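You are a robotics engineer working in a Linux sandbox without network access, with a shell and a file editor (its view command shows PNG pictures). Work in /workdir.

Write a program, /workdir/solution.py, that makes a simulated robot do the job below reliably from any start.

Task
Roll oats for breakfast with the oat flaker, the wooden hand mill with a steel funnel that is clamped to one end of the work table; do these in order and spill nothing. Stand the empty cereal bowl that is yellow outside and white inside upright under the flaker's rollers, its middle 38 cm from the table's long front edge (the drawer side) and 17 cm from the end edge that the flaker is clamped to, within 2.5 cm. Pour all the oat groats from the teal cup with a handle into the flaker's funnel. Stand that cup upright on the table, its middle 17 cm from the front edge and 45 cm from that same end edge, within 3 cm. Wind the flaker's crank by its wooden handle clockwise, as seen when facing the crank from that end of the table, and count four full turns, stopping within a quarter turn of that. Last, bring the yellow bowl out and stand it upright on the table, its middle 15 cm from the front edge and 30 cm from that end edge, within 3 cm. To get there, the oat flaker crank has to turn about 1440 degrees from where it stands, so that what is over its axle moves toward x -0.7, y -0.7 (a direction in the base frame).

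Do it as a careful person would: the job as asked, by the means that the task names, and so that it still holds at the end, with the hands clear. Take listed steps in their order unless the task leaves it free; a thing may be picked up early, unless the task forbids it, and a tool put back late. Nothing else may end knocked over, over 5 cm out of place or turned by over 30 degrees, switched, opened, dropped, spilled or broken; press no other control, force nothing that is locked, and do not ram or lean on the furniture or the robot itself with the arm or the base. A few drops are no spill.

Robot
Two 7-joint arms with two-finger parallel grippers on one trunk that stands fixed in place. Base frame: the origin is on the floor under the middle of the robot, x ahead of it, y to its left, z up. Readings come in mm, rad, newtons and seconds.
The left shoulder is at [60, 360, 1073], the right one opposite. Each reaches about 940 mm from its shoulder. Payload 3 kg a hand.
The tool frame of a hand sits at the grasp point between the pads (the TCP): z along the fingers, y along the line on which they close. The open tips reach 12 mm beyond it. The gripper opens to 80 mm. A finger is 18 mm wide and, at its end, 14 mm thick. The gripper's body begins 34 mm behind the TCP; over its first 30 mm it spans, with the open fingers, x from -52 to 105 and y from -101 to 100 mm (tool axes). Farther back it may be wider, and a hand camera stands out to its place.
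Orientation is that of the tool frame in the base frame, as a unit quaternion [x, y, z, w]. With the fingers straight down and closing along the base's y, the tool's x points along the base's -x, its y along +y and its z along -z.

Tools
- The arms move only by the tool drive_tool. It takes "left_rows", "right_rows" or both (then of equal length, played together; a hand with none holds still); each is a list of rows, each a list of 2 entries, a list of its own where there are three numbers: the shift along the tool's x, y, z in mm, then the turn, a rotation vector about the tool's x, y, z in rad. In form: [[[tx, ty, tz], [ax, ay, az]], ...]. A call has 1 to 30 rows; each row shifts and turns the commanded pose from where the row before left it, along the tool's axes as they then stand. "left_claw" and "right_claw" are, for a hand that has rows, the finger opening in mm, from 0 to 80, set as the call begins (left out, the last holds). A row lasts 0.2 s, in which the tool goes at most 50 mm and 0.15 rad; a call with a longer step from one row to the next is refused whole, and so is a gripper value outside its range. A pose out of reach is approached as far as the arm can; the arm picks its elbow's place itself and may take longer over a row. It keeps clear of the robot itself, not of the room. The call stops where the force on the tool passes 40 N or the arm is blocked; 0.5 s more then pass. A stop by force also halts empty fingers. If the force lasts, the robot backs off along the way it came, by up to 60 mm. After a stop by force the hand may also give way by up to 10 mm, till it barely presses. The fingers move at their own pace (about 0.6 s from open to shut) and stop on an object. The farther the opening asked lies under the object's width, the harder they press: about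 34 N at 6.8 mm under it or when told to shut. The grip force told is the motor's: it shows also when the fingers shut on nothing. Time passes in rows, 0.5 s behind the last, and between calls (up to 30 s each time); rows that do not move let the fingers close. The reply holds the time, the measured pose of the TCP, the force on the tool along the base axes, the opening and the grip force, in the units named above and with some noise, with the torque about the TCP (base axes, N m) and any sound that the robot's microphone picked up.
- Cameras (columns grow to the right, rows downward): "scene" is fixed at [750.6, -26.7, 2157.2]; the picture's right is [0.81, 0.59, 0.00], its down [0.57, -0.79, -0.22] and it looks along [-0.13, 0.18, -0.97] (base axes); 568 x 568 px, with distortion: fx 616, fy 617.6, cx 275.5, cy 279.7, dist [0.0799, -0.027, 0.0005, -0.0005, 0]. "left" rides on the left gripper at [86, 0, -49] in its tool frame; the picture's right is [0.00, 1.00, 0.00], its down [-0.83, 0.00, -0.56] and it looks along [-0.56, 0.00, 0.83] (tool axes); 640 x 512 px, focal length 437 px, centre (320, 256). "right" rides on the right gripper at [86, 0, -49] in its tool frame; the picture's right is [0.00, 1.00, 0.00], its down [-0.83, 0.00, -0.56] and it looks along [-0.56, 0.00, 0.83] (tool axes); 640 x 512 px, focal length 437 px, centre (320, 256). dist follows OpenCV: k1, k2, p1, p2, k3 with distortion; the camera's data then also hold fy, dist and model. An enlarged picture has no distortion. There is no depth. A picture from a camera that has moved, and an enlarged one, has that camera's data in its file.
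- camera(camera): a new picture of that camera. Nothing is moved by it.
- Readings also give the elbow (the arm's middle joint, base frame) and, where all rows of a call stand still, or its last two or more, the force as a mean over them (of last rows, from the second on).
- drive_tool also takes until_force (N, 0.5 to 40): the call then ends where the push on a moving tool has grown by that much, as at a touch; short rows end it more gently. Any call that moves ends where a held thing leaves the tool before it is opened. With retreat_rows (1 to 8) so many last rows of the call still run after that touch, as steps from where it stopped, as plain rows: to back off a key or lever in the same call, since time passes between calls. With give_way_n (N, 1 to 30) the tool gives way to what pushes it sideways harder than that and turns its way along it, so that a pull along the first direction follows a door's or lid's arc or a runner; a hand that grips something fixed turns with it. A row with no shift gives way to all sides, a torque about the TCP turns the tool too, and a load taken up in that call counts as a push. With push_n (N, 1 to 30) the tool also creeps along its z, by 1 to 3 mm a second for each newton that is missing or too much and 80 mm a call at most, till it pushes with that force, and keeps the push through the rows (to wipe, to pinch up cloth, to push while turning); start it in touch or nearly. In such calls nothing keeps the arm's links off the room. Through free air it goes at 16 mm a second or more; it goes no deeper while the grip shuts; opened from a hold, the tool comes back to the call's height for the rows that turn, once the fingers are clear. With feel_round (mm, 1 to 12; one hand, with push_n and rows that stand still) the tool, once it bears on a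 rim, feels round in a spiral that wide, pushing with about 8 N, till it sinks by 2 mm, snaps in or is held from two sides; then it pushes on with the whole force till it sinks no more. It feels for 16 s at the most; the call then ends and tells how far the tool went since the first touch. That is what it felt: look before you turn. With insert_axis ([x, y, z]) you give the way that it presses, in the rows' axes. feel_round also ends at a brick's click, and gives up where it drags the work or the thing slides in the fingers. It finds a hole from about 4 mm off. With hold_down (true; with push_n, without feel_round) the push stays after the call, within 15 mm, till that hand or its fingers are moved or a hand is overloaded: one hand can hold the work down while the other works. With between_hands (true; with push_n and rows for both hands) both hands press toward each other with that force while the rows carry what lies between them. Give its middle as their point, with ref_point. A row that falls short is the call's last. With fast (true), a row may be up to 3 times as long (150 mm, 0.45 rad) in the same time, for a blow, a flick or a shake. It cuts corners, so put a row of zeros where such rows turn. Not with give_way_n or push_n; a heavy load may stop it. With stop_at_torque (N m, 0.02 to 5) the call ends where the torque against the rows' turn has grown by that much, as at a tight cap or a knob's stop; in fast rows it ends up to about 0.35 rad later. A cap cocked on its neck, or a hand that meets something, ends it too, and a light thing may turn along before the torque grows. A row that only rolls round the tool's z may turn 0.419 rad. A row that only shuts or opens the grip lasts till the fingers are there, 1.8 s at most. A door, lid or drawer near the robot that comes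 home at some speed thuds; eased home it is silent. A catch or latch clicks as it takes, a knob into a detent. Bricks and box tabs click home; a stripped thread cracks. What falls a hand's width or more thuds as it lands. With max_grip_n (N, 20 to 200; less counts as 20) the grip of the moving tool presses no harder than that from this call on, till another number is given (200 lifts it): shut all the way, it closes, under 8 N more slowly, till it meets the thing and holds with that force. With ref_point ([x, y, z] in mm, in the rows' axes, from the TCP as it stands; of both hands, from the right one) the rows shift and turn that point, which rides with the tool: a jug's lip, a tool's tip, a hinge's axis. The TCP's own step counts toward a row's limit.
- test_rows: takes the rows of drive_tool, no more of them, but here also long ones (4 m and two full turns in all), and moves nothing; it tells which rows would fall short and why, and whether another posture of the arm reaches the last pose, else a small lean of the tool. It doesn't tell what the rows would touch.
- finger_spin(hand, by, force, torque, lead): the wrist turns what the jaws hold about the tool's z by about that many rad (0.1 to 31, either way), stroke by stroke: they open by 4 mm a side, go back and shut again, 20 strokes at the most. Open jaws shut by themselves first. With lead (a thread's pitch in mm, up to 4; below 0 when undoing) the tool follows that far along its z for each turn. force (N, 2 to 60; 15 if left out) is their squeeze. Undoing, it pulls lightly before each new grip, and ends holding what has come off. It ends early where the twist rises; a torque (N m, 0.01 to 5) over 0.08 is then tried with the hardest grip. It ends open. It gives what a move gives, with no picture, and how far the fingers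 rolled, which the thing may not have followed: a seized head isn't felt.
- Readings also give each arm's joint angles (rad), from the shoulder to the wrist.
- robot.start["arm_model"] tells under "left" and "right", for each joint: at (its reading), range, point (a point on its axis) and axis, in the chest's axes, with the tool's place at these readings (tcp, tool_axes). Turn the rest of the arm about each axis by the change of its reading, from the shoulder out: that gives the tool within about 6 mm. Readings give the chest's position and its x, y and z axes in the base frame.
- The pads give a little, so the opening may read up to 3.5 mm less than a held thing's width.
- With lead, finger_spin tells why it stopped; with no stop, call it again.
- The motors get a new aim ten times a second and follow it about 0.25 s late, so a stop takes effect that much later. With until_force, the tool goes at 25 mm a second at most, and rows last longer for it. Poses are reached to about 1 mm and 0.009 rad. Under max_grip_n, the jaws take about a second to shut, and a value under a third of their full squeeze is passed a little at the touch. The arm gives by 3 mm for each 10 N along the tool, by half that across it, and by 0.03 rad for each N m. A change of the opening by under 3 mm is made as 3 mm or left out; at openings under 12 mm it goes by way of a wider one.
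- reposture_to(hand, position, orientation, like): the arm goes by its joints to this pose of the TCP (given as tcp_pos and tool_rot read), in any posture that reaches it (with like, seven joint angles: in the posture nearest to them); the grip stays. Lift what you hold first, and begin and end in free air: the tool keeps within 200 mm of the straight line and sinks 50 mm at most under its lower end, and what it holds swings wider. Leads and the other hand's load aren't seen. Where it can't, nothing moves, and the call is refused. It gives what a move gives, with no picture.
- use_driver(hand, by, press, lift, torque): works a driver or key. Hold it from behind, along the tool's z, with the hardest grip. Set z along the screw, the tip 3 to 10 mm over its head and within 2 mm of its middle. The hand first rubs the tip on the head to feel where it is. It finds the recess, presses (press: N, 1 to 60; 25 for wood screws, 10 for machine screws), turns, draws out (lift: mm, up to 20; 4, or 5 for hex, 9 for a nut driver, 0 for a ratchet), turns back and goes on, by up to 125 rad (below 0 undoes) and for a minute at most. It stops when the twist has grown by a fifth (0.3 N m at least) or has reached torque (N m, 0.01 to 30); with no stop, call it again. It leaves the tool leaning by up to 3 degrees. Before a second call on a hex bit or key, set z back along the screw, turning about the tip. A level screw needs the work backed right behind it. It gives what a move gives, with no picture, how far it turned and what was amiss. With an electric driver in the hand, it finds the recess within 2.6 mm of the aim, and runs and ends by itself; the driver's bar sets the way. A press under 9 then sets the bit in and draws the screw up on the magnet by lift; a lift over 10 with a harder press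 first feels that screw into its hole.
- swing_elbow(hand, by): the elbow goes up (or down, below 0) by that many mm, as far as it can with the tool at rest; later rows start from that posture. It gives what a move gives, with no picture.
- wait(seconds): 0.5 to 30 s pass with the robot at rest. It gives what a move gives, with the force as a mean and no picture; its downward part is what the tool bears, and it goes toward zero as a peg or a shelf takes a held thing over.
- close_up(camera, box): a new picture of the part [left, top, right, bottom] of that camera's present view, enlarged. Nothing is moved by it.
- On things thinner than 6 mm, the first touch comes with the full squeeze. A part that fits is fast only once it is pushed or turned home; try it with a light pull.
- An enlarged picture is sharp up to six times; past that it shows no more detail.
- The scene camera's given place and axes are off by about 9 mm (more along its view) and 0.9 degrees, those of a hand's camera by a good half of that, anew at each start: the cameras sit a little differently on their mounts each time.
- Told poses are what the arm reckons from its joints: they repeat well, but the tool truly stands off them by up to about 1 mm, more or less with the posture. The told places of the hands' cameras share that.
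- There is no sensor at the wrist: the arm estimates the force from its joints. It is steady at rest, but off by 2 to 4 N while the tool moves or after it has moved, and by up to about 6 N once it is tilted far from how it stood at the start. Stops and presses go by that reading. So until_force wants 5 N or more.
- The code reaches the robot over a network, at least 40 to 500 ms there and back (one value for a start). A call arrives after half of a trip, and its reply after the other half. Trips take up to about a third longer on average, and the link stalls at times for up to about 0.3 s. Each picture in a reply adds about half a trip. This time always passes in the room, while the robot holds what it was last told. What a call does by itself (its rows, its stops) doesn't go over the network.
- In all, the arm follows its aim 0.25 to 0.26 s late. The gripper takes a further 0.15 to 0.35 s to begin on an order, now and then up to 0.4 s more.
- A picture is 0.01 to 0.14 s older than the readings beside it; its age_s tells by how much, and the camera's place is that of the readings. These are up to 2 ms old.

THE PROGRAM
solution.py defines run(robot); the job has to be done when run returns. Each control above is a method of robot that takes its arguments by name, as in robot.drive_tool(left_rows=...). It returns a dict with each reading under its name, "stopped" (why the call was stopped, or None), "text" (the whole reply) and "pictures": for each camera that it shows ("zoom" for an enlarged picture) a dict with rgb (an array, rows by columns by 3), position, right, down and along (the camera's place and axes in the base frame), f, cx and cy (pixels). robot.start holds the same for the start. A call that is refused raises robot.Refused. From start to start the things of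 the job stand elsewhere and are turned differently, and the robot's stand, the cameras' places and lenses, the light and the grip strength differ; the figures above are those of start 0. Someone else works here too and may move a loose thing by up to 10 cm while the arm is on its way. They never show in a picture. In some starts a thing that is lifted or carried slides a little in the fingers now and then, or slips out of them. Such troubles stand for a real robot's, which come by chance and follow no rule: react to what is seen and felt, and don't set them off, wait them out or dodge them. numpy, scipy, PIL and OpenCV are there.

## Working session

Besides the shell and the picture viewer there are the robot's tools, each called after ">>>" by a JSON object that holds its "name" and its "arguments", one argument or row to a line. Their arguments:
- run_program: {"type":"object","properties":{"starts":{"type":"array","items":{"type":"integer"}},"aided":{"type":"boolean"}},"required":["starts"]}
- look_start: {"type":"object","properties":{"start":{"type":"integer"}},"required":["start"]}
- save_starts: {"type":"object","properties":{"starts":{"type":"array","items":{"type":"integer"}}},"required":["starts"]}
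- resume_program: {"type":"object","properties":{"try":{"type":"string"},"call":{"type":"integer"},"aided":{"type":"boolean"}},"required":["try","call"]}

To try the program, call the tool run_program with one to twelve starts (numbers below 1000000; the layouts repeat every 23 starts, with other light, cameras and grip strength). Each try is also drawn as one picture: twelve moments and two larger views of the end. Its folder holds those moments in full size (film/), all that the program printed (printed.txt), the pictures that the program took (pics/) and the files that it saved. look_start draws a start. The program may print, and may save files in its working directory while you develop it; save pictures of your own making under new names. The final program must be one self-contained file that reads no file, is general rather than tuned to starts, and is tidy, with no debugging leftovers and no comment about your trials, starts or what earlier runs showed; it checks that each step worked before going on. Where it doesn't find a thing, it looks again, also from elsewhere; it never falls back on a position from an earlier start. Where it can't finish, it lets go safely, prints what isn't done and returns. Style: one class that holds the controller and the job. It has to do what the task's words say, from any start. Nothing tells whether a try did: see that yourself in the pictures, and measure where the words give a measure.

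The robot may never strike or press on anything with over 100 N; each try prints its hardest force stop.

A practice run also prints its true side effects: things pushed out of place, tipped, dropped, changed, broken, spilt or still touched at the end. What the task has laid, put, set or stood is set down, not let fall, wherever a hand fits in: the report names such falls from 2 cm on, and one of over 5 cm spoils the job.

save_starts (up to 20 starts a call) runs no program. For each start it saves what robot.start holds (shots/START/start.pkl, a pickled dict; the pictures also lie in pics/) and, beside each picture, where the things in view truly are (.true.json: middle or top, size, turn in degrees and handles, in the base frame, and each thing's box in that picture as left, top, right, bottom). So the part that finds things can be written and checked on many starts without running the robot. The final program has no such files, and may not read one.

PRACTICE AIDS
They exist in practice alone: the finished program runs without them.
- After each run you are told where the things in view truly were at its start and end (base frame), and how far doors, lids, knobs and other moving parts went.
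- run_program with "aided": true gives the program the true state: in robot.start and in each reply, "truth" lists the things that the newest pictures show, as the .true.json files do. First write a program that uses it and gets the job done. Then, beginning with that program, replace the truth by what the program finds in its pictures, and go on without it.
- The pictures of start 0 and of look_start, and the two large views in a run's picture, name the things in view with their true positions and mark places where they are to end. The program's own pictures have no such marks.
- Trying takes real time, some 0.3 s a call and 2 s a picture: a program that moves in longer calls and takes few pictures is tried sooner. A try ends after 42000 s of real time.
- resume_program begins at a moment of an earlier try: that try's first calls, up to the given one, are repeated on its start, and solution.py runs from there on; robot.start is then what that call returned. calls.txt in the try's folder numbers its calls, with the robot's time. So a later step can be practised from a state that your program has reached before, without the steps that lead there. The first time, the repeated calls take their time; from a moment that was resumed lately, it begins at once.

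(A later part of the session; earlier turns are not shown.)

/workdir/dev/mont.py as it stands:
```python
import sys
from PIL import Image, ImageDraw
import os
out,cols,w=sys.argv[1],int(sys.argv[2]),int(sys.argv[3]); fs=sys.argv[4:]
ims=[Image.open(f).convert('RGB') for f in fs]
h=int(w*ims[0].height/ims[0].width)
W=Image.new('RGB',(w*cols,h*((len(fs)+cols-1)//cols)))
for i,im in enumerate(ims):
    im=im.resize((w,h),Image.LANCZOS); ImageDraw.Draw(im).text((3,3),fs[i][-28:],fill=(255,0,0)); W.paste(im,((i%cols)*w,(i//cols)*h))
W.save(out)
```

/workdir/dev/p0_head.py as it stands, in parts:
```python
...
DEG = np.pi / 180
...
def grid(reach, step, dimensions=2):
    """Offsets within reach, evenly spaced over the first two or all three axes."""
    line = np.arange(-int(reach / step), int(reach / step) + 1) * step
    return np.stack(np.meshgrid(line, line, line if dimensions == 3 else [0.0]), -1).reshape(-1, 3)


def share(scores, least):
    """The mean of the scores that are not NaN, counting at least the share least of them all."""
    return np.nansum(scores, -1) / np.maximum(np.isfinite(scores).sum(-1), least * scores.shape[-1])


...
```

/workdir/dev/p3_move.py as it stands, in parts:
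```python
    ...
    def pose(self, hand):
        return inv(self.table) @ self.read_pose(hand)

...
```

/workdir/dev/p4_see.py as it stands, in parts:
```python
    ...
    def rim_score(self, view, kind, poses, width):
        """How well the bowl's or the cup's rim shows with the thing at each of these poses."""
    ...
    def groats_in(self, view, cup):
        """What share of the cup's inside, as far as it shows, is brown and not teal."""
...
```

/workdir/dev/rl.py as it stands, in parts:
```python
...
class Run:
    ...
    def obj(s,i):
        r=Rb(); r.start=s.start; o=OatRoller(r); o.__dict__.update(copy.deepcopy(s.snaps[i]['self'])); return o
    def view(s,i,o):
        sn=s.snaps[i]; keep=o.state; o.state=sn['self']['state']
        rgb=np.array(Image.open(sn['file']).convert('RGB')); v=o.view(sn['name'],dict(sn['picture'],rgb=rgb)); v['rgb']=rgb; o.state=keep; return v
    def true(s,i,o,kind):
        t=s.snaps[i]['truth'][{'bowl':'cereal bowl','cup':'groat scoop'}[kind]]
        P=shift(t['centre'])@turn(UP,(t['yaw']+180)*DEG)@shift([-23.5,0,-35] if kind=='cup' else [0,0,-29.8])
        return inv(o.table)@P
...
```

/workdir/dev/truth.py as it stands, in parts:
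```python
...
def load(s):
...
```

```bash
cd /workdir; ls runs/012_start15 runs/012_start15/pics | head -150 | tr '\n' ' '; cat runs/012_start15/printed.txt | tail -20; grep '^   #' runs/012_start15/dev.txt | cut -c1-260; grep '^   #' runs/012_start18/dev.txt | cut -c1-260;
```

```text
runs/012_start15: calls.txt dev.txt film film.png log.pkl pics printed.txt solution.py  runs/012_start15/pics: 000_left.json 000_left.png 000_right.json 000_right.png 000_scene.json 000_scene.png 002_right.json 002_right.png 003_right.json 003_right.png 005_left.json 005_left.png 006_left.json 006_left.png 011_left.json 011_left.png 015_scene.json 015_scene.png 017_right.json 017_right.png 021_left.json 021_left.png 023_scene.json 023_scene.png 027_right.json 027_right.png 029_right.json 029_right.png 034_right.json 034_right.png 035_scene.json 035_scene.png 037_right.json 037_right.png 038_scene.json 038_scene.png 044_right.json 044_right.png 048_scene.json 048_scene.png 049_scene.json 049_scene.png 053_right.json 053_right.png 055_right.json 055_right.png 060_right.json 060_right.png 061_scene.json 061_scene.png 063_right.json 063_right.png 064_scene.json 064_scene.png 071_right.json 071_right.png 073_scene.json 073_scene.png 078_right.json 078_right.png 080_right.json 080_right.png 085_right.json 085_right.png 086_scene.json 086_scene.png 089_right.json 089_right.png 090_scene.json 090_scene.png 099_right.json 099_right.png 101_right.json 101_right.png 102_scene.json 102_scene.png 104_right.json 104_right.png 105_scene.json 105_scene.png 110_right.json 110_right.png 115_scene.json 115_scene.png 116_scene.json 116_scene.png 117_scene.json 117_scene.png 120_right.json 120_right.png 124_scene.json 124_scene.png 127_right.json 127_right.png 130_right.json 130_right.png 134_right.json 134_right.png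 135_scene.json 135_scene.png 137_right.json 137_right.png 138_scene.json 138_scene.png 143_right.json 143_right.png 145_scene.json 145_scene.png 146_scene.json 146_scene.png 147_scene.json 147_scene.png Done: the oats are rolled, and the cup and the bowl stand at their places.
   #35 t44.0 drive_tool stopped in row 9 (right hand): the force on the tool changed by as much as was asked; the commanded pose now lies on the row's line, as far along as the tool got
   #57 t91.4 drive_tool stopped in row 3 (right hand): the force on the tool changed by as much as was asked; the commanded pose now lies on the row's line, as far along as the tool got
   #58 t92.6 drive_tool stopped in row 3 (right hand): the force on the tool changed by as much as was asked; the commanded pose now lies on the row's line, as far along as the tool got
   #92 t158.2 drive_tool stopped in row 10 (right hand): the force on the tool changed by as much as was asked; the commanded pose now lies on the row's line, as far along as the tool got
   #122 t201.8 drive_tool stopped in row 10 (right hand): the force on the tool changed by as much as was asked; the commanded pose now lies on the row's line, as far along as the tool got
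   #36 t59.7 drive_tool stopped in row 10 (right hand): the force on the tool changed by as much as was asked; the commanded pose now lies on the row's line, as far along as the tool got
   #60 t111.9 drive_tool stopped in row 10 (right hand): the force on the tool changed by as much as was asked; the commanded pose now lies on the row's line, as far along as the tool got
   #127 t246.0 drive_tool stopped in row 10 (right hand): the force on the tool changed by as much as was asked; the commanded pose now lies on the row's line, as far along as the tool got
   #151 t286.1 drive_tool stopped in row 10 (right hand): the force on the tool changed by as much as was asked; the commanded pose now lies on the row's line, as far along as the tool got
```

```bash
cd /workdir; cat > /tmp/a.py <<'E'
exec(open('/workdir/dev/rl.py').read())
for name in ('012_start15','012_start18','012_start22'):
    R=Run(name)
    for i,sn in enumerate(R.snaps):
        if 'check_grip' in sn['by'] and sn['name']!='scene': print(name,i,sn['n'],sn['name'],sn['self']['held'][1],sn['file'].split('/')[-1])
E
python /tmp/a.py; python dev/mont.py /tmp/m.png 2 1280 runs/012_start15/pics/060_right.png runs/012_start15/pics/063_right.png runs/012_start15/pics/055_right.png runs/012_start15/pics/071_right.png
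```

```text
012_start15 14 29 right bowl 034_right.png
012_start15 16 32 right bowl 037_right.png
012_start15 23 51 right cup 060_right.png
012_start15 25 54 right cup 063_right.png
012_start15 31 73 right cup 085_right.png
012_start15 33 76 right cup 089_right.png
012_start15 36 86 right cup 101_right.png
012_start15 38 89 right cup 104_right.png
012_start15 48 116 right bowl 134_right.png
012_start15 50 119 right bowl 137_right.png
012_start18 14 30 right bowl 038_right.png
012_start18 16 33 right bowl 041_right.png
012_start18 23 54 right cup 067_right.png
012_start18 25 57 right cup 070_right.png
012_start18 31 77 left cup 094_left.png
012_start18 33 80 left cup 097_left.png
012_start18 36 90 left cup 109_left.png
012_start18 38 93 left cup 112_left.png
012_start18 46 121 right cup 143_right.png
012_start18 48 124 right cup 146_right.png
012_start18 56 145 right bowl 168_right.png
012_start18 58 148 right bowl 171_right.png
012_start22 14 29 right bowl 034_right.png
012_start22 16 32 right bowl 037_right.png
012_start22 23 53 right cup 063_right.png
012_start22 25 56 right cup 066_right.png
012_start22 31 76 right cup 090_right.png
012_start22 33 79 right cup 094_right.png
012_start22 36 89 right cup 106_right.png
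012_start22 38 92 right cup 109_right.png
012_start22 46 113 right bowl 132_right.png
012_start22 48 116 right bowl 135_right.png
```

View /tmp/m.png

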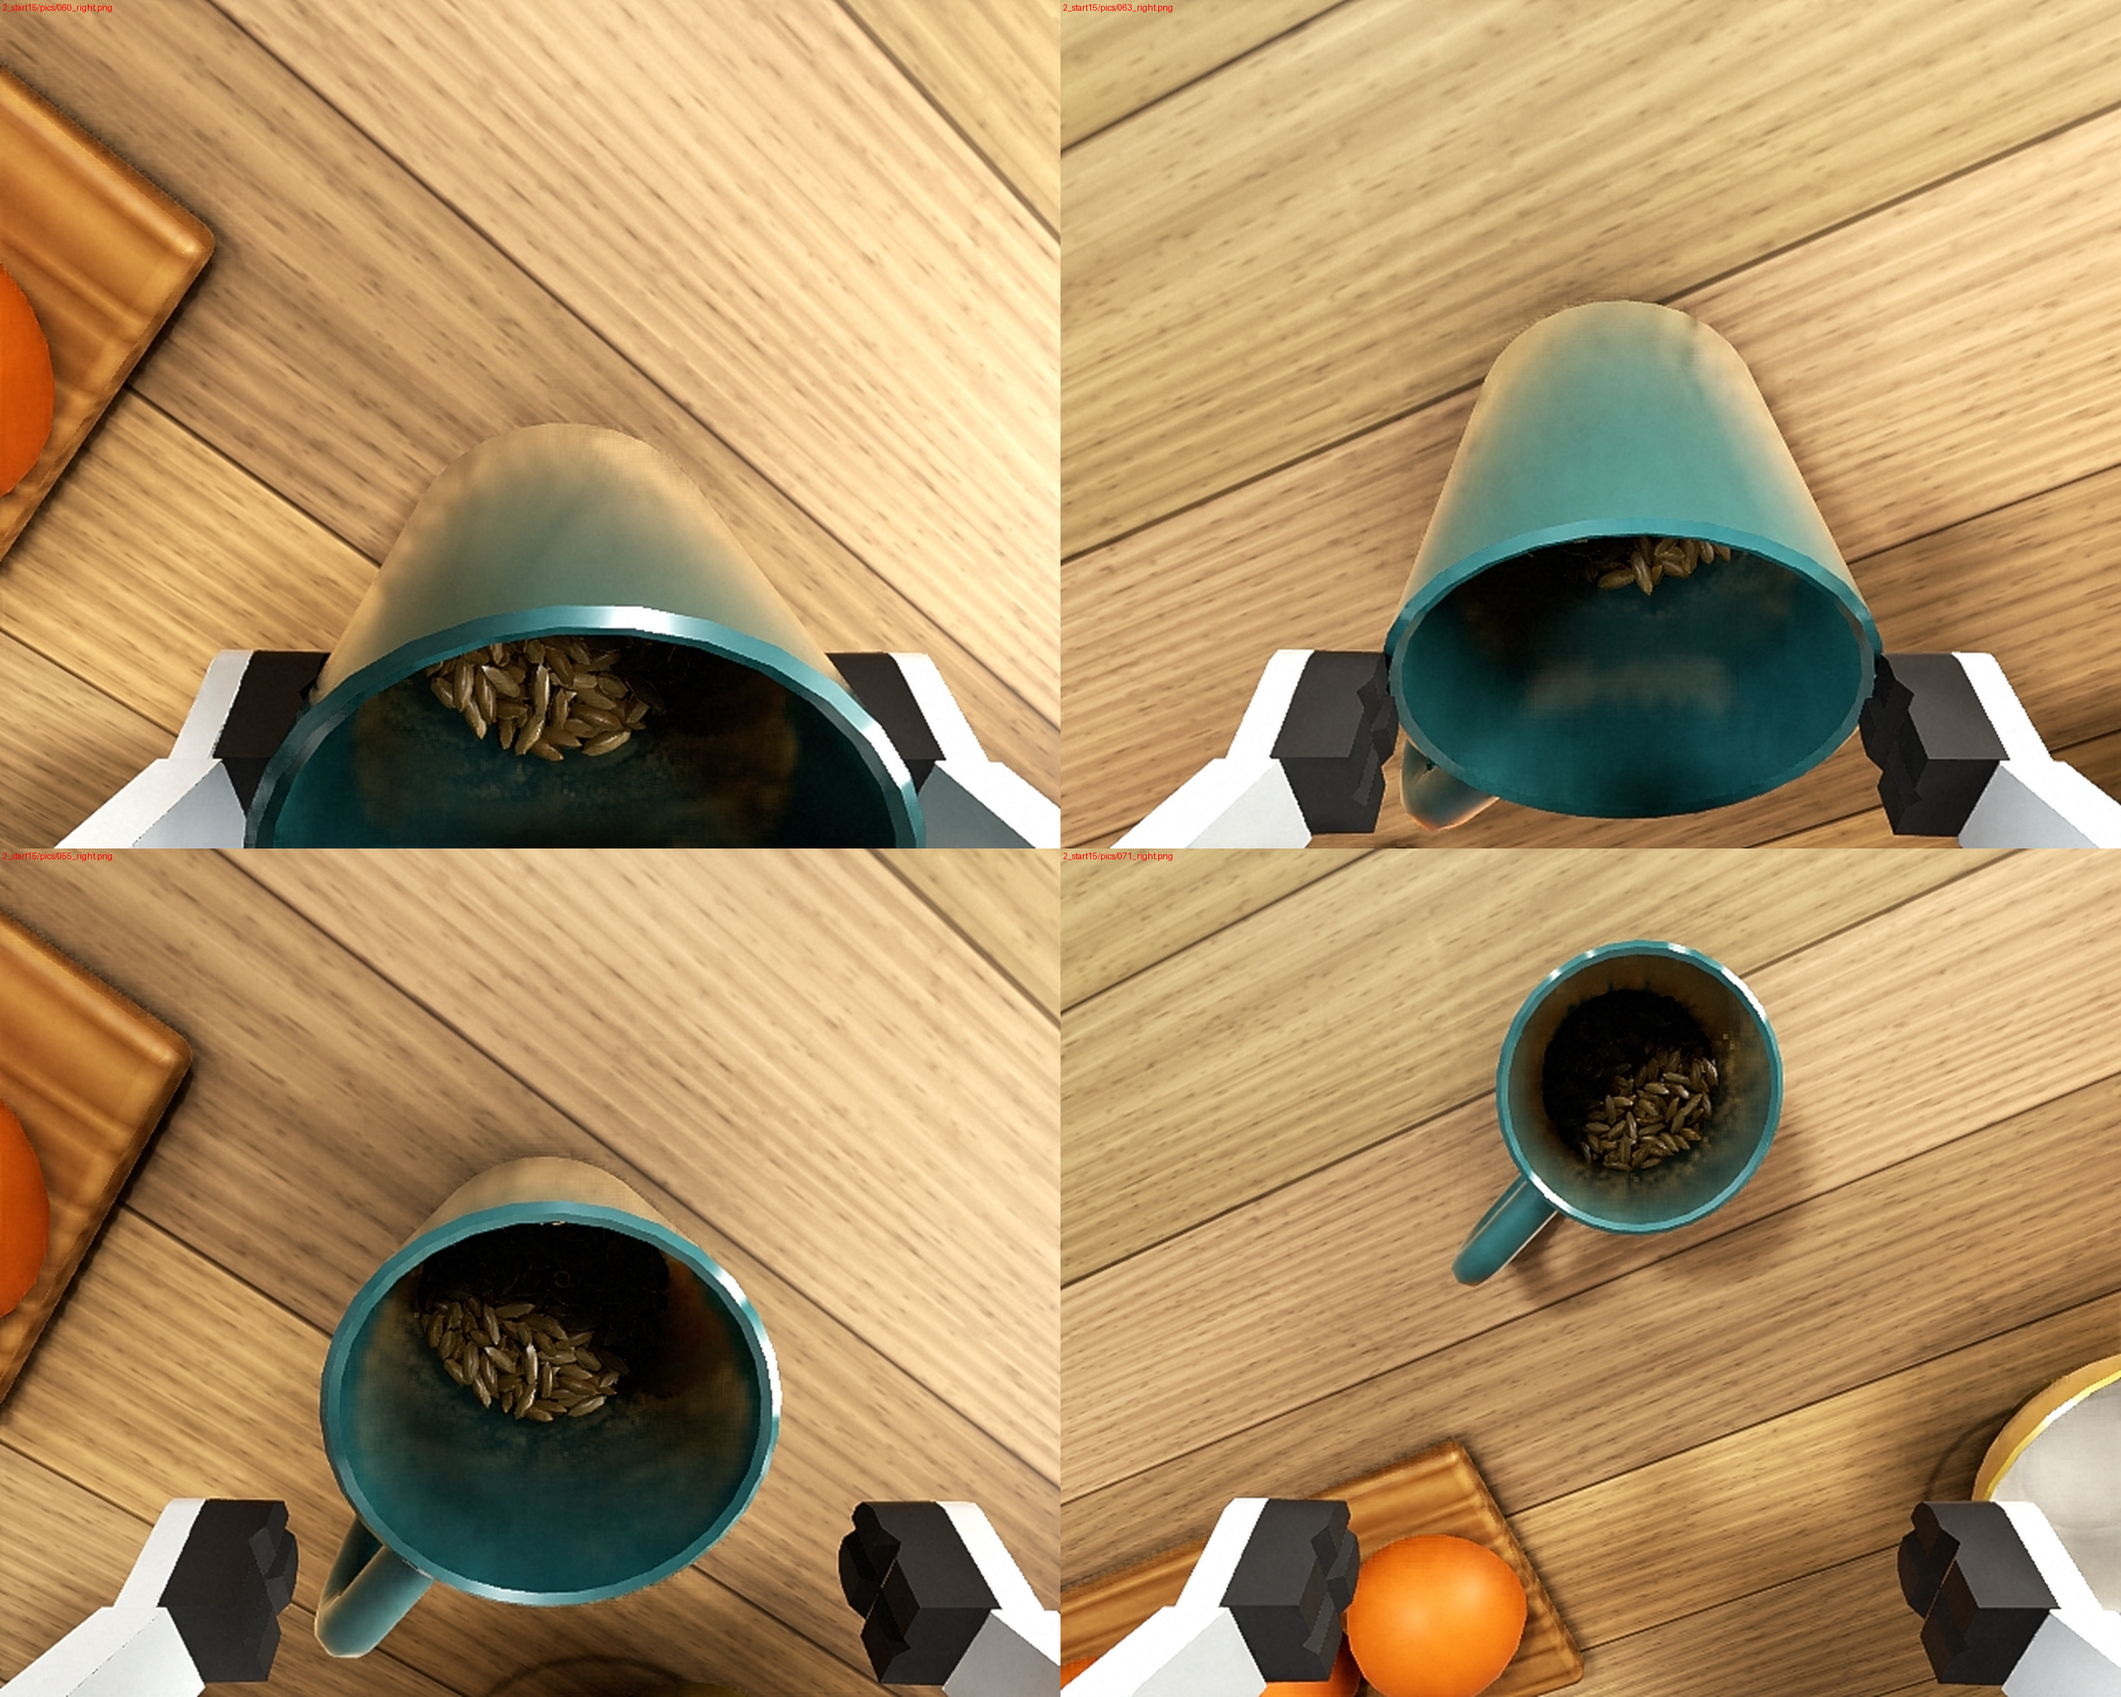

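```bash
cd /workdir; P=runs/012_start18/pics; Q=runs/012_start22/pics; python dev/mont.py /tmp/m.png 4 520 $P/094_left.png $P/097_left.png $P/109_left.png $P/112_left.png $(ls $P/10[0-8]_left.png | head -1) $(ls $P/11[3-9]_left.png $P/12[0-2]_left.png 2>/dev/null| head -1) $Q/132_right.png $Q/135_right.png; cat > /tmp/a.py <<'E'
exec(open('/workdir/dev/rl.py').read())
for name,a,b in (('012_start15',48,60),('012_start18',74,98),('012_start22',110,122)):
    R=Run(name); print(name)
    for n,nm,k,rep in R.log:
        if a<=n<=b and nm!='camera':
            h=[x for x in('left','right') if x+'_rows' in k]; h=h[0] if h else 'left'
            print(n,nm,h,len(k.get(h+'_rows',[])),{x:y for x,y in k.items() if 'rows' not in x and nm=='drive_tool'},rep.get('time_s'),rep.get(h+'_tcp_pos'),rep.get(h+'_wrist_force'),rep.get(h+'_torque'),rep.get(h+'_width'),rep.get(h+'_grasp_force'),rep.get('stopped'))
print(R.log[50][3].keys())
E
python /tmp/a.py
```

```text
012_start15
48 drive_tool right 5 {'until_force': 10} 82.3 [573.6, -144.1, 950.6] [-1.8, 0.1, 0.8] [0.0, -0.26, -0.18] 79.9 0.0 None
49 drive_tool right 4 {'right_claw': 0} 84.0 [573.5, -144.1, 950.7] [-2.1, -0.1, 0.7] [-0.03, -0.31, -0.15] 67.1 45.2 None
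50 drive_tool right 4 {} 85.4 [574.0, -144.0, 985.8] [-1.3, -0.2, -1.9] [-0.14, -0.23, -0.1] 67.1 45.3 None
53 drive_tool right 15 {} 89.2 [513.5, -193.7, 986.0] [-0.3, 1.5, 0.0] [-0.02, 0.03, -0.13] 67.9 44.8 None
56 drive_tool right 2 {} 90.3 [516.3, -193.2, 985.4] [-4.1, -2.2, 27.7] [0.21, 0.15, -0.04] 67.8 44.0 None
57 drive_tool right 15 {'until_force': 6} 91.4 [515.3, -193.9, 984.4] [-0.9, 0.3, -1.7] [-0.17, -0.13, -0.13] 67.6 43.9 stopped in row 3 (right hand): the force on the tool changed by as much as was asked; the commanded pose now lies on the row's line, as far along as the tool got
58 drive_tool right 15 {'until_force': 9} 92.6 [514.5, -193.8, 983.1] [0.1, 1.4, -0.3] [-0.12, -0.13, -0.01] 67.8 44.2 stopped in row 3 (right hand): the force on the tool changed by as much as was asked; the commanded pose now lies on the row's line, as far along as the tool got
59 drive_tool right 4 {'right_claw': 80.0} 94.2 [514.5, -193.8, 983.1] [-0.3, 1.3, -0.3] [-0.16, -0.07, -0.01] 79.7 0.1 None
60 drive_tool right 6 {} 95.9 [539.2, -184.7, 1080.4] [-0.5, -1.0, -0.4] [0.05, 0.07, -0.25] 79.7 0.0 None
012_start18
74 drive_tool left 5 {'until_force': 10} 141.5 [721.0, -49.6, 957.2] [-0.2, -2.5, 0.3] [0.13, 0.03, 0.23] 79.9 0.1 None
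75 drive_tool left 4 {'left_claw': 0} 143.5 [720.7, -50.0, 957.2] [0.5, -1.8, -0.5] [0.18, -0.03, 0.12] 70.6 26.0 None
76 drive_tool left 4 {} 145.1 [721.1, -49.6, 991.5] [0.9, -1.9, -2.8] [0.22, -0.18, 0.26] 70.6 25.8 None
79 drive_tool left 24 {} 152.6 [670.6, 222.7, 1285.0] [0.7, -3.3, -1.4] [0.23, -0.13, 0.54] 70.6 26.2 None
82 test_rows left 7 {} None None None None None None None
83 drive_tool left 19 {} 158.4 [701.0, 212.0, 1284.1] [0.7, -1.7, -0.8] [0.25, -0.07, 0.29] 69.1 23.1 None
84 drive_tool left 30 {} 165.2 [706.2, 242.1, 1268.9] [1.8, -2.4, -1.4] [-0.02, -0.16, 0.26] 69.1 22.6 None
85 drive_tool left 7 {} 167.4 [707.9, 249.7, 1266.1] [1.6, -1.7, -1.4] [-0.05, -0.2, 0.02] 69.1 22.6 None
86 wait left 0 {} 170.2 [707.9, 249.5, 1266.2] [1.7, -1.6, -1.4] [-0.06, -0.2, 0.01] 69.1 22.9 None
87 drive_tool left 11 {} 173.2 [701.6, 218.3, 1276.2] [1.5, -0.2, -1.6] [0.11, -0.02, 0.07] 69.1 22.9 None
89 drive_tool left 20 {} 178.5 [669.6, 221.8, 1283.8] [2.0, -2.1, -1.4] [0.34, 0.05, 0.32] 69.1 22.9 None
92 drive_tool left 27 {} 186.2 [799.1, -168.5, 992.4] [1.8, -1.7, -0.8] [0.07, 0.11, 0.3] 68.0 25.9 None
95 drive_tool left 2 {} 188.2 [799.4, -168.2, 979.5] [2.0, -1.1, 0.9] [0.11, 0.03, 0.46] 68.0 25.6 None
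96 drive_tool left 11 {'until_force': 6} 191.2 [799.6, -168.8, 949.8] [0.1, -0.8, 3.6] [-0.06, 0.02, 0.55] 68.0 26.0 None
97 drive_tool left 4 {'left_claw': 80.0} 193.7 [799.5, -168.9, 949.9] [0.6, -1.7, 1.4] [-0.1, 0.07, 0.53] 79.9 0.1 None
98 drive_tool left 6 {} 195.7 [705.8, -156.9, 982.5] [2.6, -2.8, -0.3] [0.1, -0.12, 0.31] 79.9 0.1 None
012_start22
110 drive_tool right 5 {'until_force': 10} 182.9 [657.1, -19.7, 945.2] [3.2, 0.5, 0.7] [0.01, 0.02, 0.17] 35.6 0.0 None
111 drive_tool right 4 {'right_claw': 0} 184.7 [658.0, -19.4, 948.3] [2.8, 1.5, 4.3] [0.4, 0.07, 0.06] 3.0 37.8 None
112 drive_tool right 4 {} 186.1 [657.2, -20.3, 980.1] [0.2, -1.0, -4.1] [0.01, 0.18, -0.18] 3.0 37.5 None
115 drive_tool right 15 {} 190.1 [589.1, -276.1, 982.7] [2.2, -0.5, -2.5] [-0.09, 0.22, 0.05] 2.6 37.6 None
118 drive_tool right 2 {} 191.5 [590.0, -276.4, 970.1] [2.4, -1.8, -1.8] [-0.07, 0.15, 0.15] 2.6 38.4 None
119 drive_tool right 11 {'until_force': 6} 193.2 [589.2, -276.8, 960.7] [2.4, -2.5, -0.7] [0.02, 0.15, 0.08] 2.6 37.8 stopped in row 6 (right hand): the force on the tool changed by as much as was asked; the commanded pose now lies on the row's line, as far along as the tool got
120 drive_tool right 8 {'until_force': 9} 194.5 [590.0, -277.1, 959.2] [1.7, -2.8, 0.4] [0.33, -0.01, 0.04] 2.6 37.9 stopped in row 4 (right hand): the force on the tool changed by as much as was asked; the commanded pose now lies on the row's line, as far along as the tool got
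121 drive_tool right 4 {'right_claw': 36.0} 196.3 [589.7, -276.2, 959.2] [1.6, -2.3, 0.5] [0.2, 0.0, 0.0] 35.6 0.0 None
122 drive_tool right 6 {} 198.1 [623.1, -342.1, 1027.1] [0.8, -0.9, 0.5] [-0.03, 0.02, -0.22] 35.6 0.0 None
dict_keys(['stopped', 'time_s', 'left_tcp_pos', 'left_tool_rot', 'left_wrist_force', 'left_mean force', 'left_torque', 'left_width', 'left_grasp_force', 'left_joint angles', 'left_elbow', 'right_tcp_pos', 'right_tool_rot', 'right_wrist_force', 'right_mean force', 'right_torque', 'right_width', 'right_grasp_force', 'right_joint angles', 'right_elbow', "right joints allow a turn about the tool's z of", 'chest position', 'chest axes', 'truth'])
```

View /tmp/m.png

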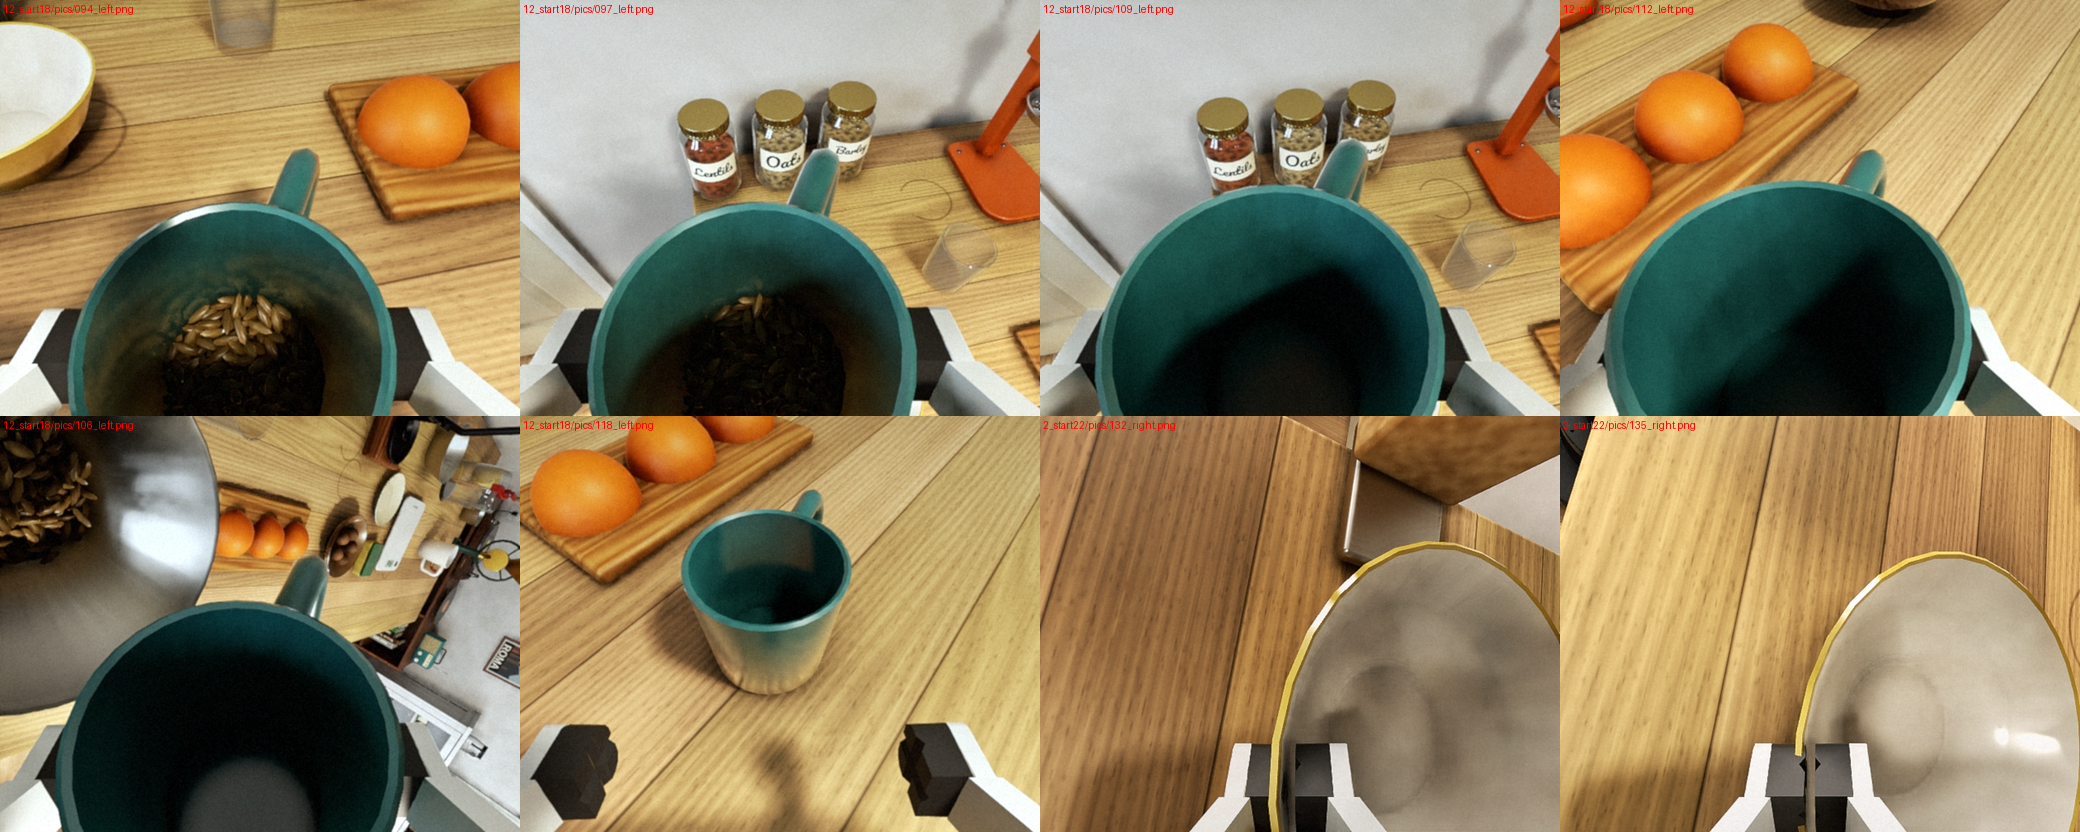

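```bash
cd /workdir; cat > dev/off9.py <<'E'
exec(open('/workdir/dev/rl.py').read())
def fit(o,view,reach):
    hand,kind,grip=o.held; best=o.pose(hand)@grip
    for span,step,width in ((reach,2.0,2.0),(2,0.5,1.2)):
        g=grid(span,step,3); poses=np.tile(best,(len(g),1,1)); poses[:,:3,3]+=g
        sc=share(o.rim_score(view,kind,poses,width),0.3); best=poses[sc.argmax()]
        if step>1: q=sc.max()
    return best,q
for d in sorted(glob.glob('/workdir/runs/'+sys.argv[1]+'_*'),key=lambda d:int(d.split('start')[-1])):
    R=Run(d); out=[]
    for i,sn in enumerate(R.snaps):
        if 'check_grip' in sn['by'] and sn['name']!='scene':
            o=R.obj(i); v=R.view(i,o); hand,kind,grip=o.held; P=o.pose(hand)@grip
            t=time.time(); B,q=fit(o,v,16); 
            T=R.true(i+1,o,kind); tilt=R.snaps[i+1]['truth'][{'bowl':'cereal bowl','cup':'groat scoop'}[kind]]['tilt']
            g=o.groats_in(v,B) if kind=='cup' else 0
            print(d[-11:],i,kind,'q%.2f'%q,'fit',(B-P)[:3,3],'true',(T-P)[:3,3],'t',tilt,'g%.2f'%g,'slope%.0f'%(np.arcsin(-o.pose(hand)[2,2])/DEG), '***' if norm((T-P)[:3,3])>8 or norm((B-P)[:3,3])>8 else '')
E
OMP_NUM_THREADS=1 python dev/off9.py 012 > /tmp/o9.txt; grep bowl /tmp/o9.txt | awk 'NR%3==0 || /\*\*\*/' | cut -c1-130; grep cup /tmp/o9.txt | cut -c1-130
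```

```text
/012_start7 40 bowl q0.89 fit [ 0.  -6.5  2.5] true [ 1.  -1.5  0.3] t 2 g0.00 slope44 
/012_start9 14 bowl q0.86 fit [-15.5  -2.  -14.5] true [-4.  -3.3 -3.1] t 5 g0.00 slope44 ***
/012_start9 16 bowl q1.00 fit [-7.   4.  -8.5] true [-4.   1.3 -1.7] t 4 g0.00 slope43 ***
/012_start9 38 bowl q0.97 fit [-7.5  0.  -3. ] true [-4.2 -0.2  1.4] t 4 g0.00 slope44 ***
/012_start9 40 bowl q0.85 fit [-9.5  2.  -6. ] true [-4.3 -0.8  1.8] t 3 g0.00 slope43 ***
012_start12 14 bowl q0.86 fit [-4.5 -5.   1.5] true [-3.8  1.5 -0. ] t 3 g0.00 slope44 
012_start12 16 bowl q0.99 fit [-4.5 -7.   1.5] true [-4.1  0.7 -0.3] t 3 g0.00 slope43 ***
012_start12 38 bowl q0.97 fit [-0.5 -8.5  2.5] true [-1.  -0.1 -0.4] t 2 g0.00 slope44 ***
012_start12 40 bowl q0.93 fit [ 0. -9.  4.] true [ 0.  -0.6  0.8] t 1 g0.00 slope43 ***
012_start13 38 bowl q0.90 fit [-1.5 -3.5 -2. ] true [-3.3 -0.3 -1.6] t 3 g0.00 slope44 
012_start15 16 bowl q0.85 fit [ 2. -4.  0.] true [ 3.1 -0.6 -1. ] t 3 g0.00 slope43 
012_start15 48 bowl q0.69 fit [12.  -4.  -1.5] true [2.5 2.  0.3] t 2 g0.00 slope58 ***
012_start15 50 bowl q0.58 fit [ 6.  -8.5 -1.5] true [2.7 0.9 0.5] t 2 g0.00 slope57 ***
012_start16 14 bowl q0.87 fit [-6. -2. -6.] true [-3.6 -4.4 -1.9] t 4 g0.00 slope44 ***
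012_start16 16 bowl q0.92 fit [-6.5 -1.  -8.5] true [-4.6 -2.7 -4.1] t 5 g0.00 slope43 ***
012_start16 40 bowl q0.95 fit [-5.   2.  -2.5] true [-3.1 -2.6  1.9] t 2 g0.00 slope43 
012_start17 38 bowl q0.92 fit [-6.  4. -7.] true [-2.3 -0.5 -0.8] t 4 g0.00 slope44 ***
012_start17 40 bowl q0.84 fit [ -8.   6. -10.] true [-2.8 -1.5 -1.7] t 3 g0.00 slope43 ***
012_start18 16 bowl q1.00 fit [-3.  -5.   0.5] true [-1.7 -0.6  0. ] t 2 g0.00 slope43 
012_start19 14 bowl q0.75 fit [  2.  -13.    7.5] true [-1.  -1.9  1.3] t 2 g0.00 slope44 ***
012_start19 40 bowl q0.81 fit [-1.   1.5 -1.5] true [-1.7 -1.6  1.5] t 1 g0.00 slope43 
012_start20 46 bowl q0.92 fit [-1.  -3.  -2.5] true [ 0.5  0.5 -2.5] t 3 g0.00 slope44 
012_start20 48 bowl q0.82 fit [-3.  2. -8.] true [ 0.4  0.5 -3.1] t 3 g0.00 slope43 ***
012_start21 16 bowl q0.83 fit [-0.5 -5.5  1. ] true [-0.  -1.9  0.1] t 1 g0.00 slope43 
012_start21 40 bowl q0.76 fit [ 1.5 -9.   5. ] true [ 0.5 -2.6  1.4] t 2 g0.00 slope43 ***
012_start22 14 bowl q0.98 fit [-4.5 -3.5 -2. ] true [-4.  -2.1  0.6] t 4 g0.00 slope44 
012_start22 48 bowl q0.98 fit [ -6.    6.  -14.5] true [ -5.4   4.9 -12.2] t 2 g0.00 slope43 ***
/012_start7 25 cup q1.00 fit [ 3.5 -5.  10. ] true [ 1.  -4.   0.3] t 0 g0.68 slope20 ***
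/012_start7 27 cup q1.00 fit [ 2.  -5.5 10. ] true [-0.1 -3.2  0.4] t 0 g0.19 slope20 ***
/012_start7 30 cup q1.00 fit [ 3.5 -6.5 12.5] true [ 1.1 -3.5  0.2] t 0 g0.00 slope20 ***
/012_start7 32 cup q1.00 fit [ 2.  -2.5  6. ] true [ 1.6 -3.3  0.2] t 0 g0.00 slope20 
/012_start9 23 cup q1.00 fit [ 5.5 -7.  13. ] true [ 0.3 -2.6  0.4] t 0 g0.21 slope20 ***
/012_start9 25 cup q1.00 fit [ 1.5 -2.5  6. ] true [ 2.  -2.5  1. ] t 0 g0.29 slope20 
/012_start9 28 cup q1.00 fit [ 1.5 -2.   5.5] true [ 2.3 -1.2  0.7] t 1 g0.01 slope20 
/012_start9 30 cup q1.00 fit [ 0.  -2.   7.5] true [ 2.  -1.   2.3] t 2 g0.07 slope20 
012_start12 23 cup q1.00 fit [ 2.5 -4.  10. ] true [ 0.1 -0.9  1.1] t 0 g0.39 slope20 ***
012_start12 25 cup q1.00 fit [ 0.5 -3.   8. ] true [-0.5 -1.2  0.2] t 0 g0.41 slope20 ***
012_start12 28 cup q1.00 fit [ 2.5 -4.   9.5] true [-0.2 -0.9  0.6] t 0 g0.05 slope20 ***
012_start12 30 cup q1.00 fit [ 1.5 -4.5 10.5] true [-0.8 -0.3  0.8] t 0 g0.02 slope20 ***
012_start13 23 cup q1.00 fit [ 4.  -4.5 11. ] true [ 0.2 -0.7  0.9] t 1 g0.68 slope20 ***
012_start13 25 cup q1.00 fit [ 0.5 -1.5  7.5] true [-0.2 -0.3  3. ] t 2 g0.31 slope20 
012_start13 28 cup q1.00 fit [0.5 0.  5.5] true [ 1.1 -0.1  1.8] t 2 g0.00 slope20 
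012_start13 30 cup q1.00 fit [ 4.  -1.5 10. ] true [0.2 0.1 1.4] t 2 g0.00 slope20 ***
012_start15 23 cup q0.81 fit [ -5.    4.5 -12. ] true [-1.4 -1.   0.5] t 0 g0.48 slope75 ***
012_start15 25 cup q1.00 fit [ -1.5  -3.5 -14.5] true [ -6.4 -10.1 -33.7] t 17 g0.18 slope75 ***
012_start15 31 cup q1.00 fit [-3.5  0.   6. ] true [-3.2 -0.9  0.8] t 0 g0.50 slope20 
012_start15 33 cup q1.00 fit [-1.  -2.5  5. ] true [-2.  -3.6  1. ] t 0 g0.39 slope20 
012_start15 36 cup q1.00 fit [-6. -7. 14.] true [-1.6 -3.9  1.4] t 0 g0.00 slope20 ***
012_start15 38 cup q1.00 fit [-8.5 -3.5 13.5] true [-2.8 -3.4  0.8] t 0 g0.00 slope20 ***
012_start16 23 cup q1.00 fit [ 4.5 -4.5 11. ] true [ 1.4 -2.5  1.5] t 1 g0.30 slope20 ***
012_start16 25 cup q1.00 fit [ 5.  -4.5 15. ] true [ 0.1 -2.5  3.3] t 2 g0.22 slope20 ***
012_start16 28 cup q1.00 fit [ 4.  -4.  13.5] true [ 0.7 -2.2  3. ] t 2 g0.01 slope20 ***
012_start16 30 cup q1.00 fit [ 4.  -2.5 12.5] true [ 0.1 -1.3  3.1] t 2 g0.05 slope20 ***
012_start17 23 cup q1.00 fit [ 3.5 -5.5 11.5] true [ 0.6 -3.4  1.8] t 0 g0.51 slope20 ***
012_start17 25 cup q1.00 fit [ 2.5 -2.5  7.5] true [ 1.5 -2.1  0.7] t 0 g0.30 slope20 ***
012_start17 28 cup q1.00 fit [ 0. -2.  6.] true [ 0.4 -3.   1.9] t 0 g0.00 slope20 
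012_start17 30 cup q1.00 fit [10. -4. 17.] true [ 1.6 -1.7  0.7] t 0 g0.00 slope20 ***
012_start18 23 cup q0.70 fit [ -5.5  -8.  -15.5] true [-0.2 -4.3 -0.2] t 0 g0.06 slope75 ***
012_start18 25 cup q0.74 fit [-10.5  -8.  -18. ] true [-2.2 -3.5  0.8] t 0 g0.00 slope75 ***
012_start18 31 cup q1.00 fit [-2.  -6.5 11. ] true [-1.2 -3.5  0.9] t 1 g0.51 slope20 ***
012_start18 33 cup q1.00 fit [-1. -9. 13.] true [-1.3 -4.1  0.4] t 1 g0.36 slope20 ***
012_start18 36 cup q1.00 fit [-1.5  0.  11. ] true [-1.4 -3.   6.6] t 3 g0.00 slope20 ***
012_start18 38 cup q1.00 fit [-5. -4. 18.] true [-5.5 -3.1  9. ] t 12 g0.00 slope20 ***
012_start18 46 cup q1.00 fit [  3.    1.5 -10. ] true [-0.2  0.4  0.4] t 0 g0.00 slope60 ***
012_start18 48 cup q1.00 fit [  3.5   0.  -12. ] true [-0.   0.2  0.3] t 0 g0.00 slope60 ***
012_start19 23 cup q1.00 fit [ 2.5 -5.5 11. ] true [-0.6 -1.8  0.7] t 0 g0.56 slope20 ***
012_start19 25 cup q1.00 fit [ 2. -5. 11.] true [-1.3 -2.4  0.9] t 0 g0.23 slope20 ***
012_start19 28 cup q1.00 fit [ 2.  -4.5 10.5] true [-1.3 -2.1  0.6] t 1 g0.00 slope20 ***
012_start19 30 cup q1.00 fit [ 5. -9. 16.] true [-1.3 -1.3  0.6] t 1 g0.00 slope20 ***
012_start20 23 cup q0.74 fit [ -2.   -4.5 -10.5] true [-0.4 -3.1 -0.3] t 0 g0.09 slope75 ***
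012_start20 25 cup q0.74 fit [-1.5 -2.5 -5. ] true [-3.1 -0.7 -0.1] t 0 g0.53 slope75 
012_start20 31 cup q1.00 fit [-4. -5.  9.] true [-2.2  1.  -0.1] t 0 g0.71 slope20 ***
012_start20 33 cup q1.00 fit [ 0.5 -3.   4. ] true [-1.2 -2.  -0.4] t 0 g0.29 slope20 
012_start20 36 cup q0.99 fit [ 0.  -4.   6.5] true [-2.9 -1.3  0.3] t 2 g0.02 slope20 
012_start20 38 cup q1.00 fit [-5.  -4.5 10.5] true [-3.3  2.2 -0. ] t 1 g0.02 slope20 ***
012_start21 23 cup q1.00 fit [ 2.5 -4.5 11. ] true [ 1.4 -3.7  1.1] t 1 g0.36 slope20 ***
012_start21 25 cup q1.00 fit [ 4.5 -5.  14. ] true [ 2.4 -2.8  0.1] t 1 g0.47 slope20 ***
012_start21 28 cup q1.00 fit [ 4.  -4.  11.5] true [ 1.7 -2.4  0.9] t 1 g0.00 slope20 ***
012_start21 30 cup q1.00 fit [ 4.5 -5.5 14.5] true [ 1.9 -2.6  1.4] t 1 g0.00 slope20 ***
012_start22 23 cup q0.82 fit [  0.   -3.  -10.5] true [-0.9 -1.   0.3] t 0 g0.00 slope75 ***
012_start22 25 cup q0.82 fit [  3.   -5.5 -15.5] true [-0.8 -0.6  0.7] t 0 g0.08 slope75 ***
012_start22 31 cup q0.99 fit [-0.5 -0.5  4.5] true [ 0.7 -2.2  1.7] t 1 g0.50 slope20 
012_start22 33 cup q1.00 fit [ 6.  -5.5 14.5] true [ 0.6 -2.1  1.4] t 1 g0.31 slope20 ***
012_start22 36 cup q1.00 fit [ 3.5 -4.  10.5] true [ 1.2 -1.8  1.4] t 1 g0.06 slope20 ***
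012_start22 38 cup q1.00 fit [ 4.  -4.5 12.5] true [ 0.8 -1.6  1.6] t 1 g0.07 slope20 ***
```

```bash
cd /workdir; grep -h ' grasp .* cup' runs/01[02]_*/dev.txt | awk '{print $4,$7,$8}' | sort | tr '\n' ';'; echo; grep -h ' grasp .* bowl' runs/01[02]_*/dev.txt | awk '{print $4,$7,$8}' | sort | tr '\n' ';'; echo; python - <<'E'
import pickle
L=pickle.load(open('/workdir/runs/012_start18/log.pkl','rb'))
print(L['snaps'][38]['truth']['groat scoop']); print([ (k,v) for k,v in L['start'].items() if k not in('arm_model','truth','text')][:30])
E
grep -h REFUSED runs/01[02]_*/dev.txt | cut -d' ' -f5- | cut -c1-200 | sort | uniq -c | sort -rn | head
```

```text
left 67.3 39.8;left 67.4 42.5;left 67.5 29.0;left 67.8 34.0;left 67.8 34.5;left 67.8 44.7;left 70.6 26.0;right 66.2 26.4;right 66.2 33.9;right 66.2 34.2;right 66.3 37.7;right 66.4 42.7;right 66.5 40.2;right 67.1 45.0;right 67.1 45.2;right 67.3 26.4;right 67.3 33.9;right 67.5 37.2;right 67.5 38.1;right 67.5 39.1;right 67.5 45.1;right 67.6 31.3;right 67.7 24.5;right 67.7 32.5;right 67.7 37.5;right 67.7 37.7;right 67.7 38.5;right 67.8 24.6;right 67.9 28.8;right 67.9 29.2;right 68.2 30.9;right 70.0 38.5;right 70.2 28.3;right 70.3 22.7;
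left 5.8 34.2;right 2.7 37.2;right 2.7 37.2;right 2.8 29.2;right 2.8 29.3;right 2.9 24.8;right 2.9 25.8;right 2.9 26.2;right 2.9 30.8;right 2.9 31.0;right 2.9 31.6;right 2.9 31.9;right 2.9 33.6;right 2.9 33.7;right 2.9 37.8;right 2.9 38.2;right 2.9 44.4;right 3.0 37.7;right 3.0 37.8;right 3.0 38.2;right 3.0 40.1;right 3.1 22.5;right 3.1 25.3;right 3.1 27.9;right 3.1 38.6;right 3.4 23.2;right 3.4 44.6;right 3.4 44.8;right 3.6 38.2;right 4.2 33.7;right 4.2 40.0;right 4.3 30.8;right 4.4 27.5;right 5.1 37.6;right 5.1 39.2;right 5.4 37.8;right 5.5 30.8;right 5.8 42.9;right 5.9 37.7;right 6.2 37.8;right 6.2 43.0;right 6.5 25.3;right 6.5 25.3;
{'name': 'groat scoop', 'centre': [820.0, -179.0, 978.0], 'size': [115.0, 68.0, 70.0], 'yaw': 151.0, 'tilt': 12, 'foot_top_z': [930.0, 1027.0]}
[('stopped', None), ('time_s', 0.0), ('left_tcp_pos', [401.8, 271.7, 1450.2]), ('left_tool_rot', [0.0, 1.0, 0.0, 0.0]), ('left_wrist_force', [0.0, 0.0, 0.0]), ('left_torque', [0.0, 0.0, 0.0]), ('left_width', 79.9), ('left_grasp_force', 0.0), ('left_joint angles', [0.049, -0.353, 0.131, 1.41, 0.052, 2.08, 0.197]), ('left_elbow', [27.0, 351.0, 1398.0]), ('right_tcp_pos', [326.5, -77.5, 1450.2]), ('right_tool_rot', [0.0, 1.0, 0.001, 0.0]), ('right_wrist_force', [0.0, 0.0, 0.0]), ('right_torque', [0.0, 0.0, 0.0]), ('right_width', 79.9), ('right_grasp_force', 0.0), ('right_joint angles', [0.456, -0.257, 0.26, 1.311, 0.075, 2.077, 0.744]), ('right_elbow', [48.1, -342.1, 1399.1]), ('chest position', [-0.0, -0.1, 1072.9]), ('chest axes', [[1.0, 0.0, 0.0], [0.0, 1.0, 0.0], [0.0, 0.0, 1.0]])]
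      9 reposture_to REFUSED it found no way there; nothing moved
```

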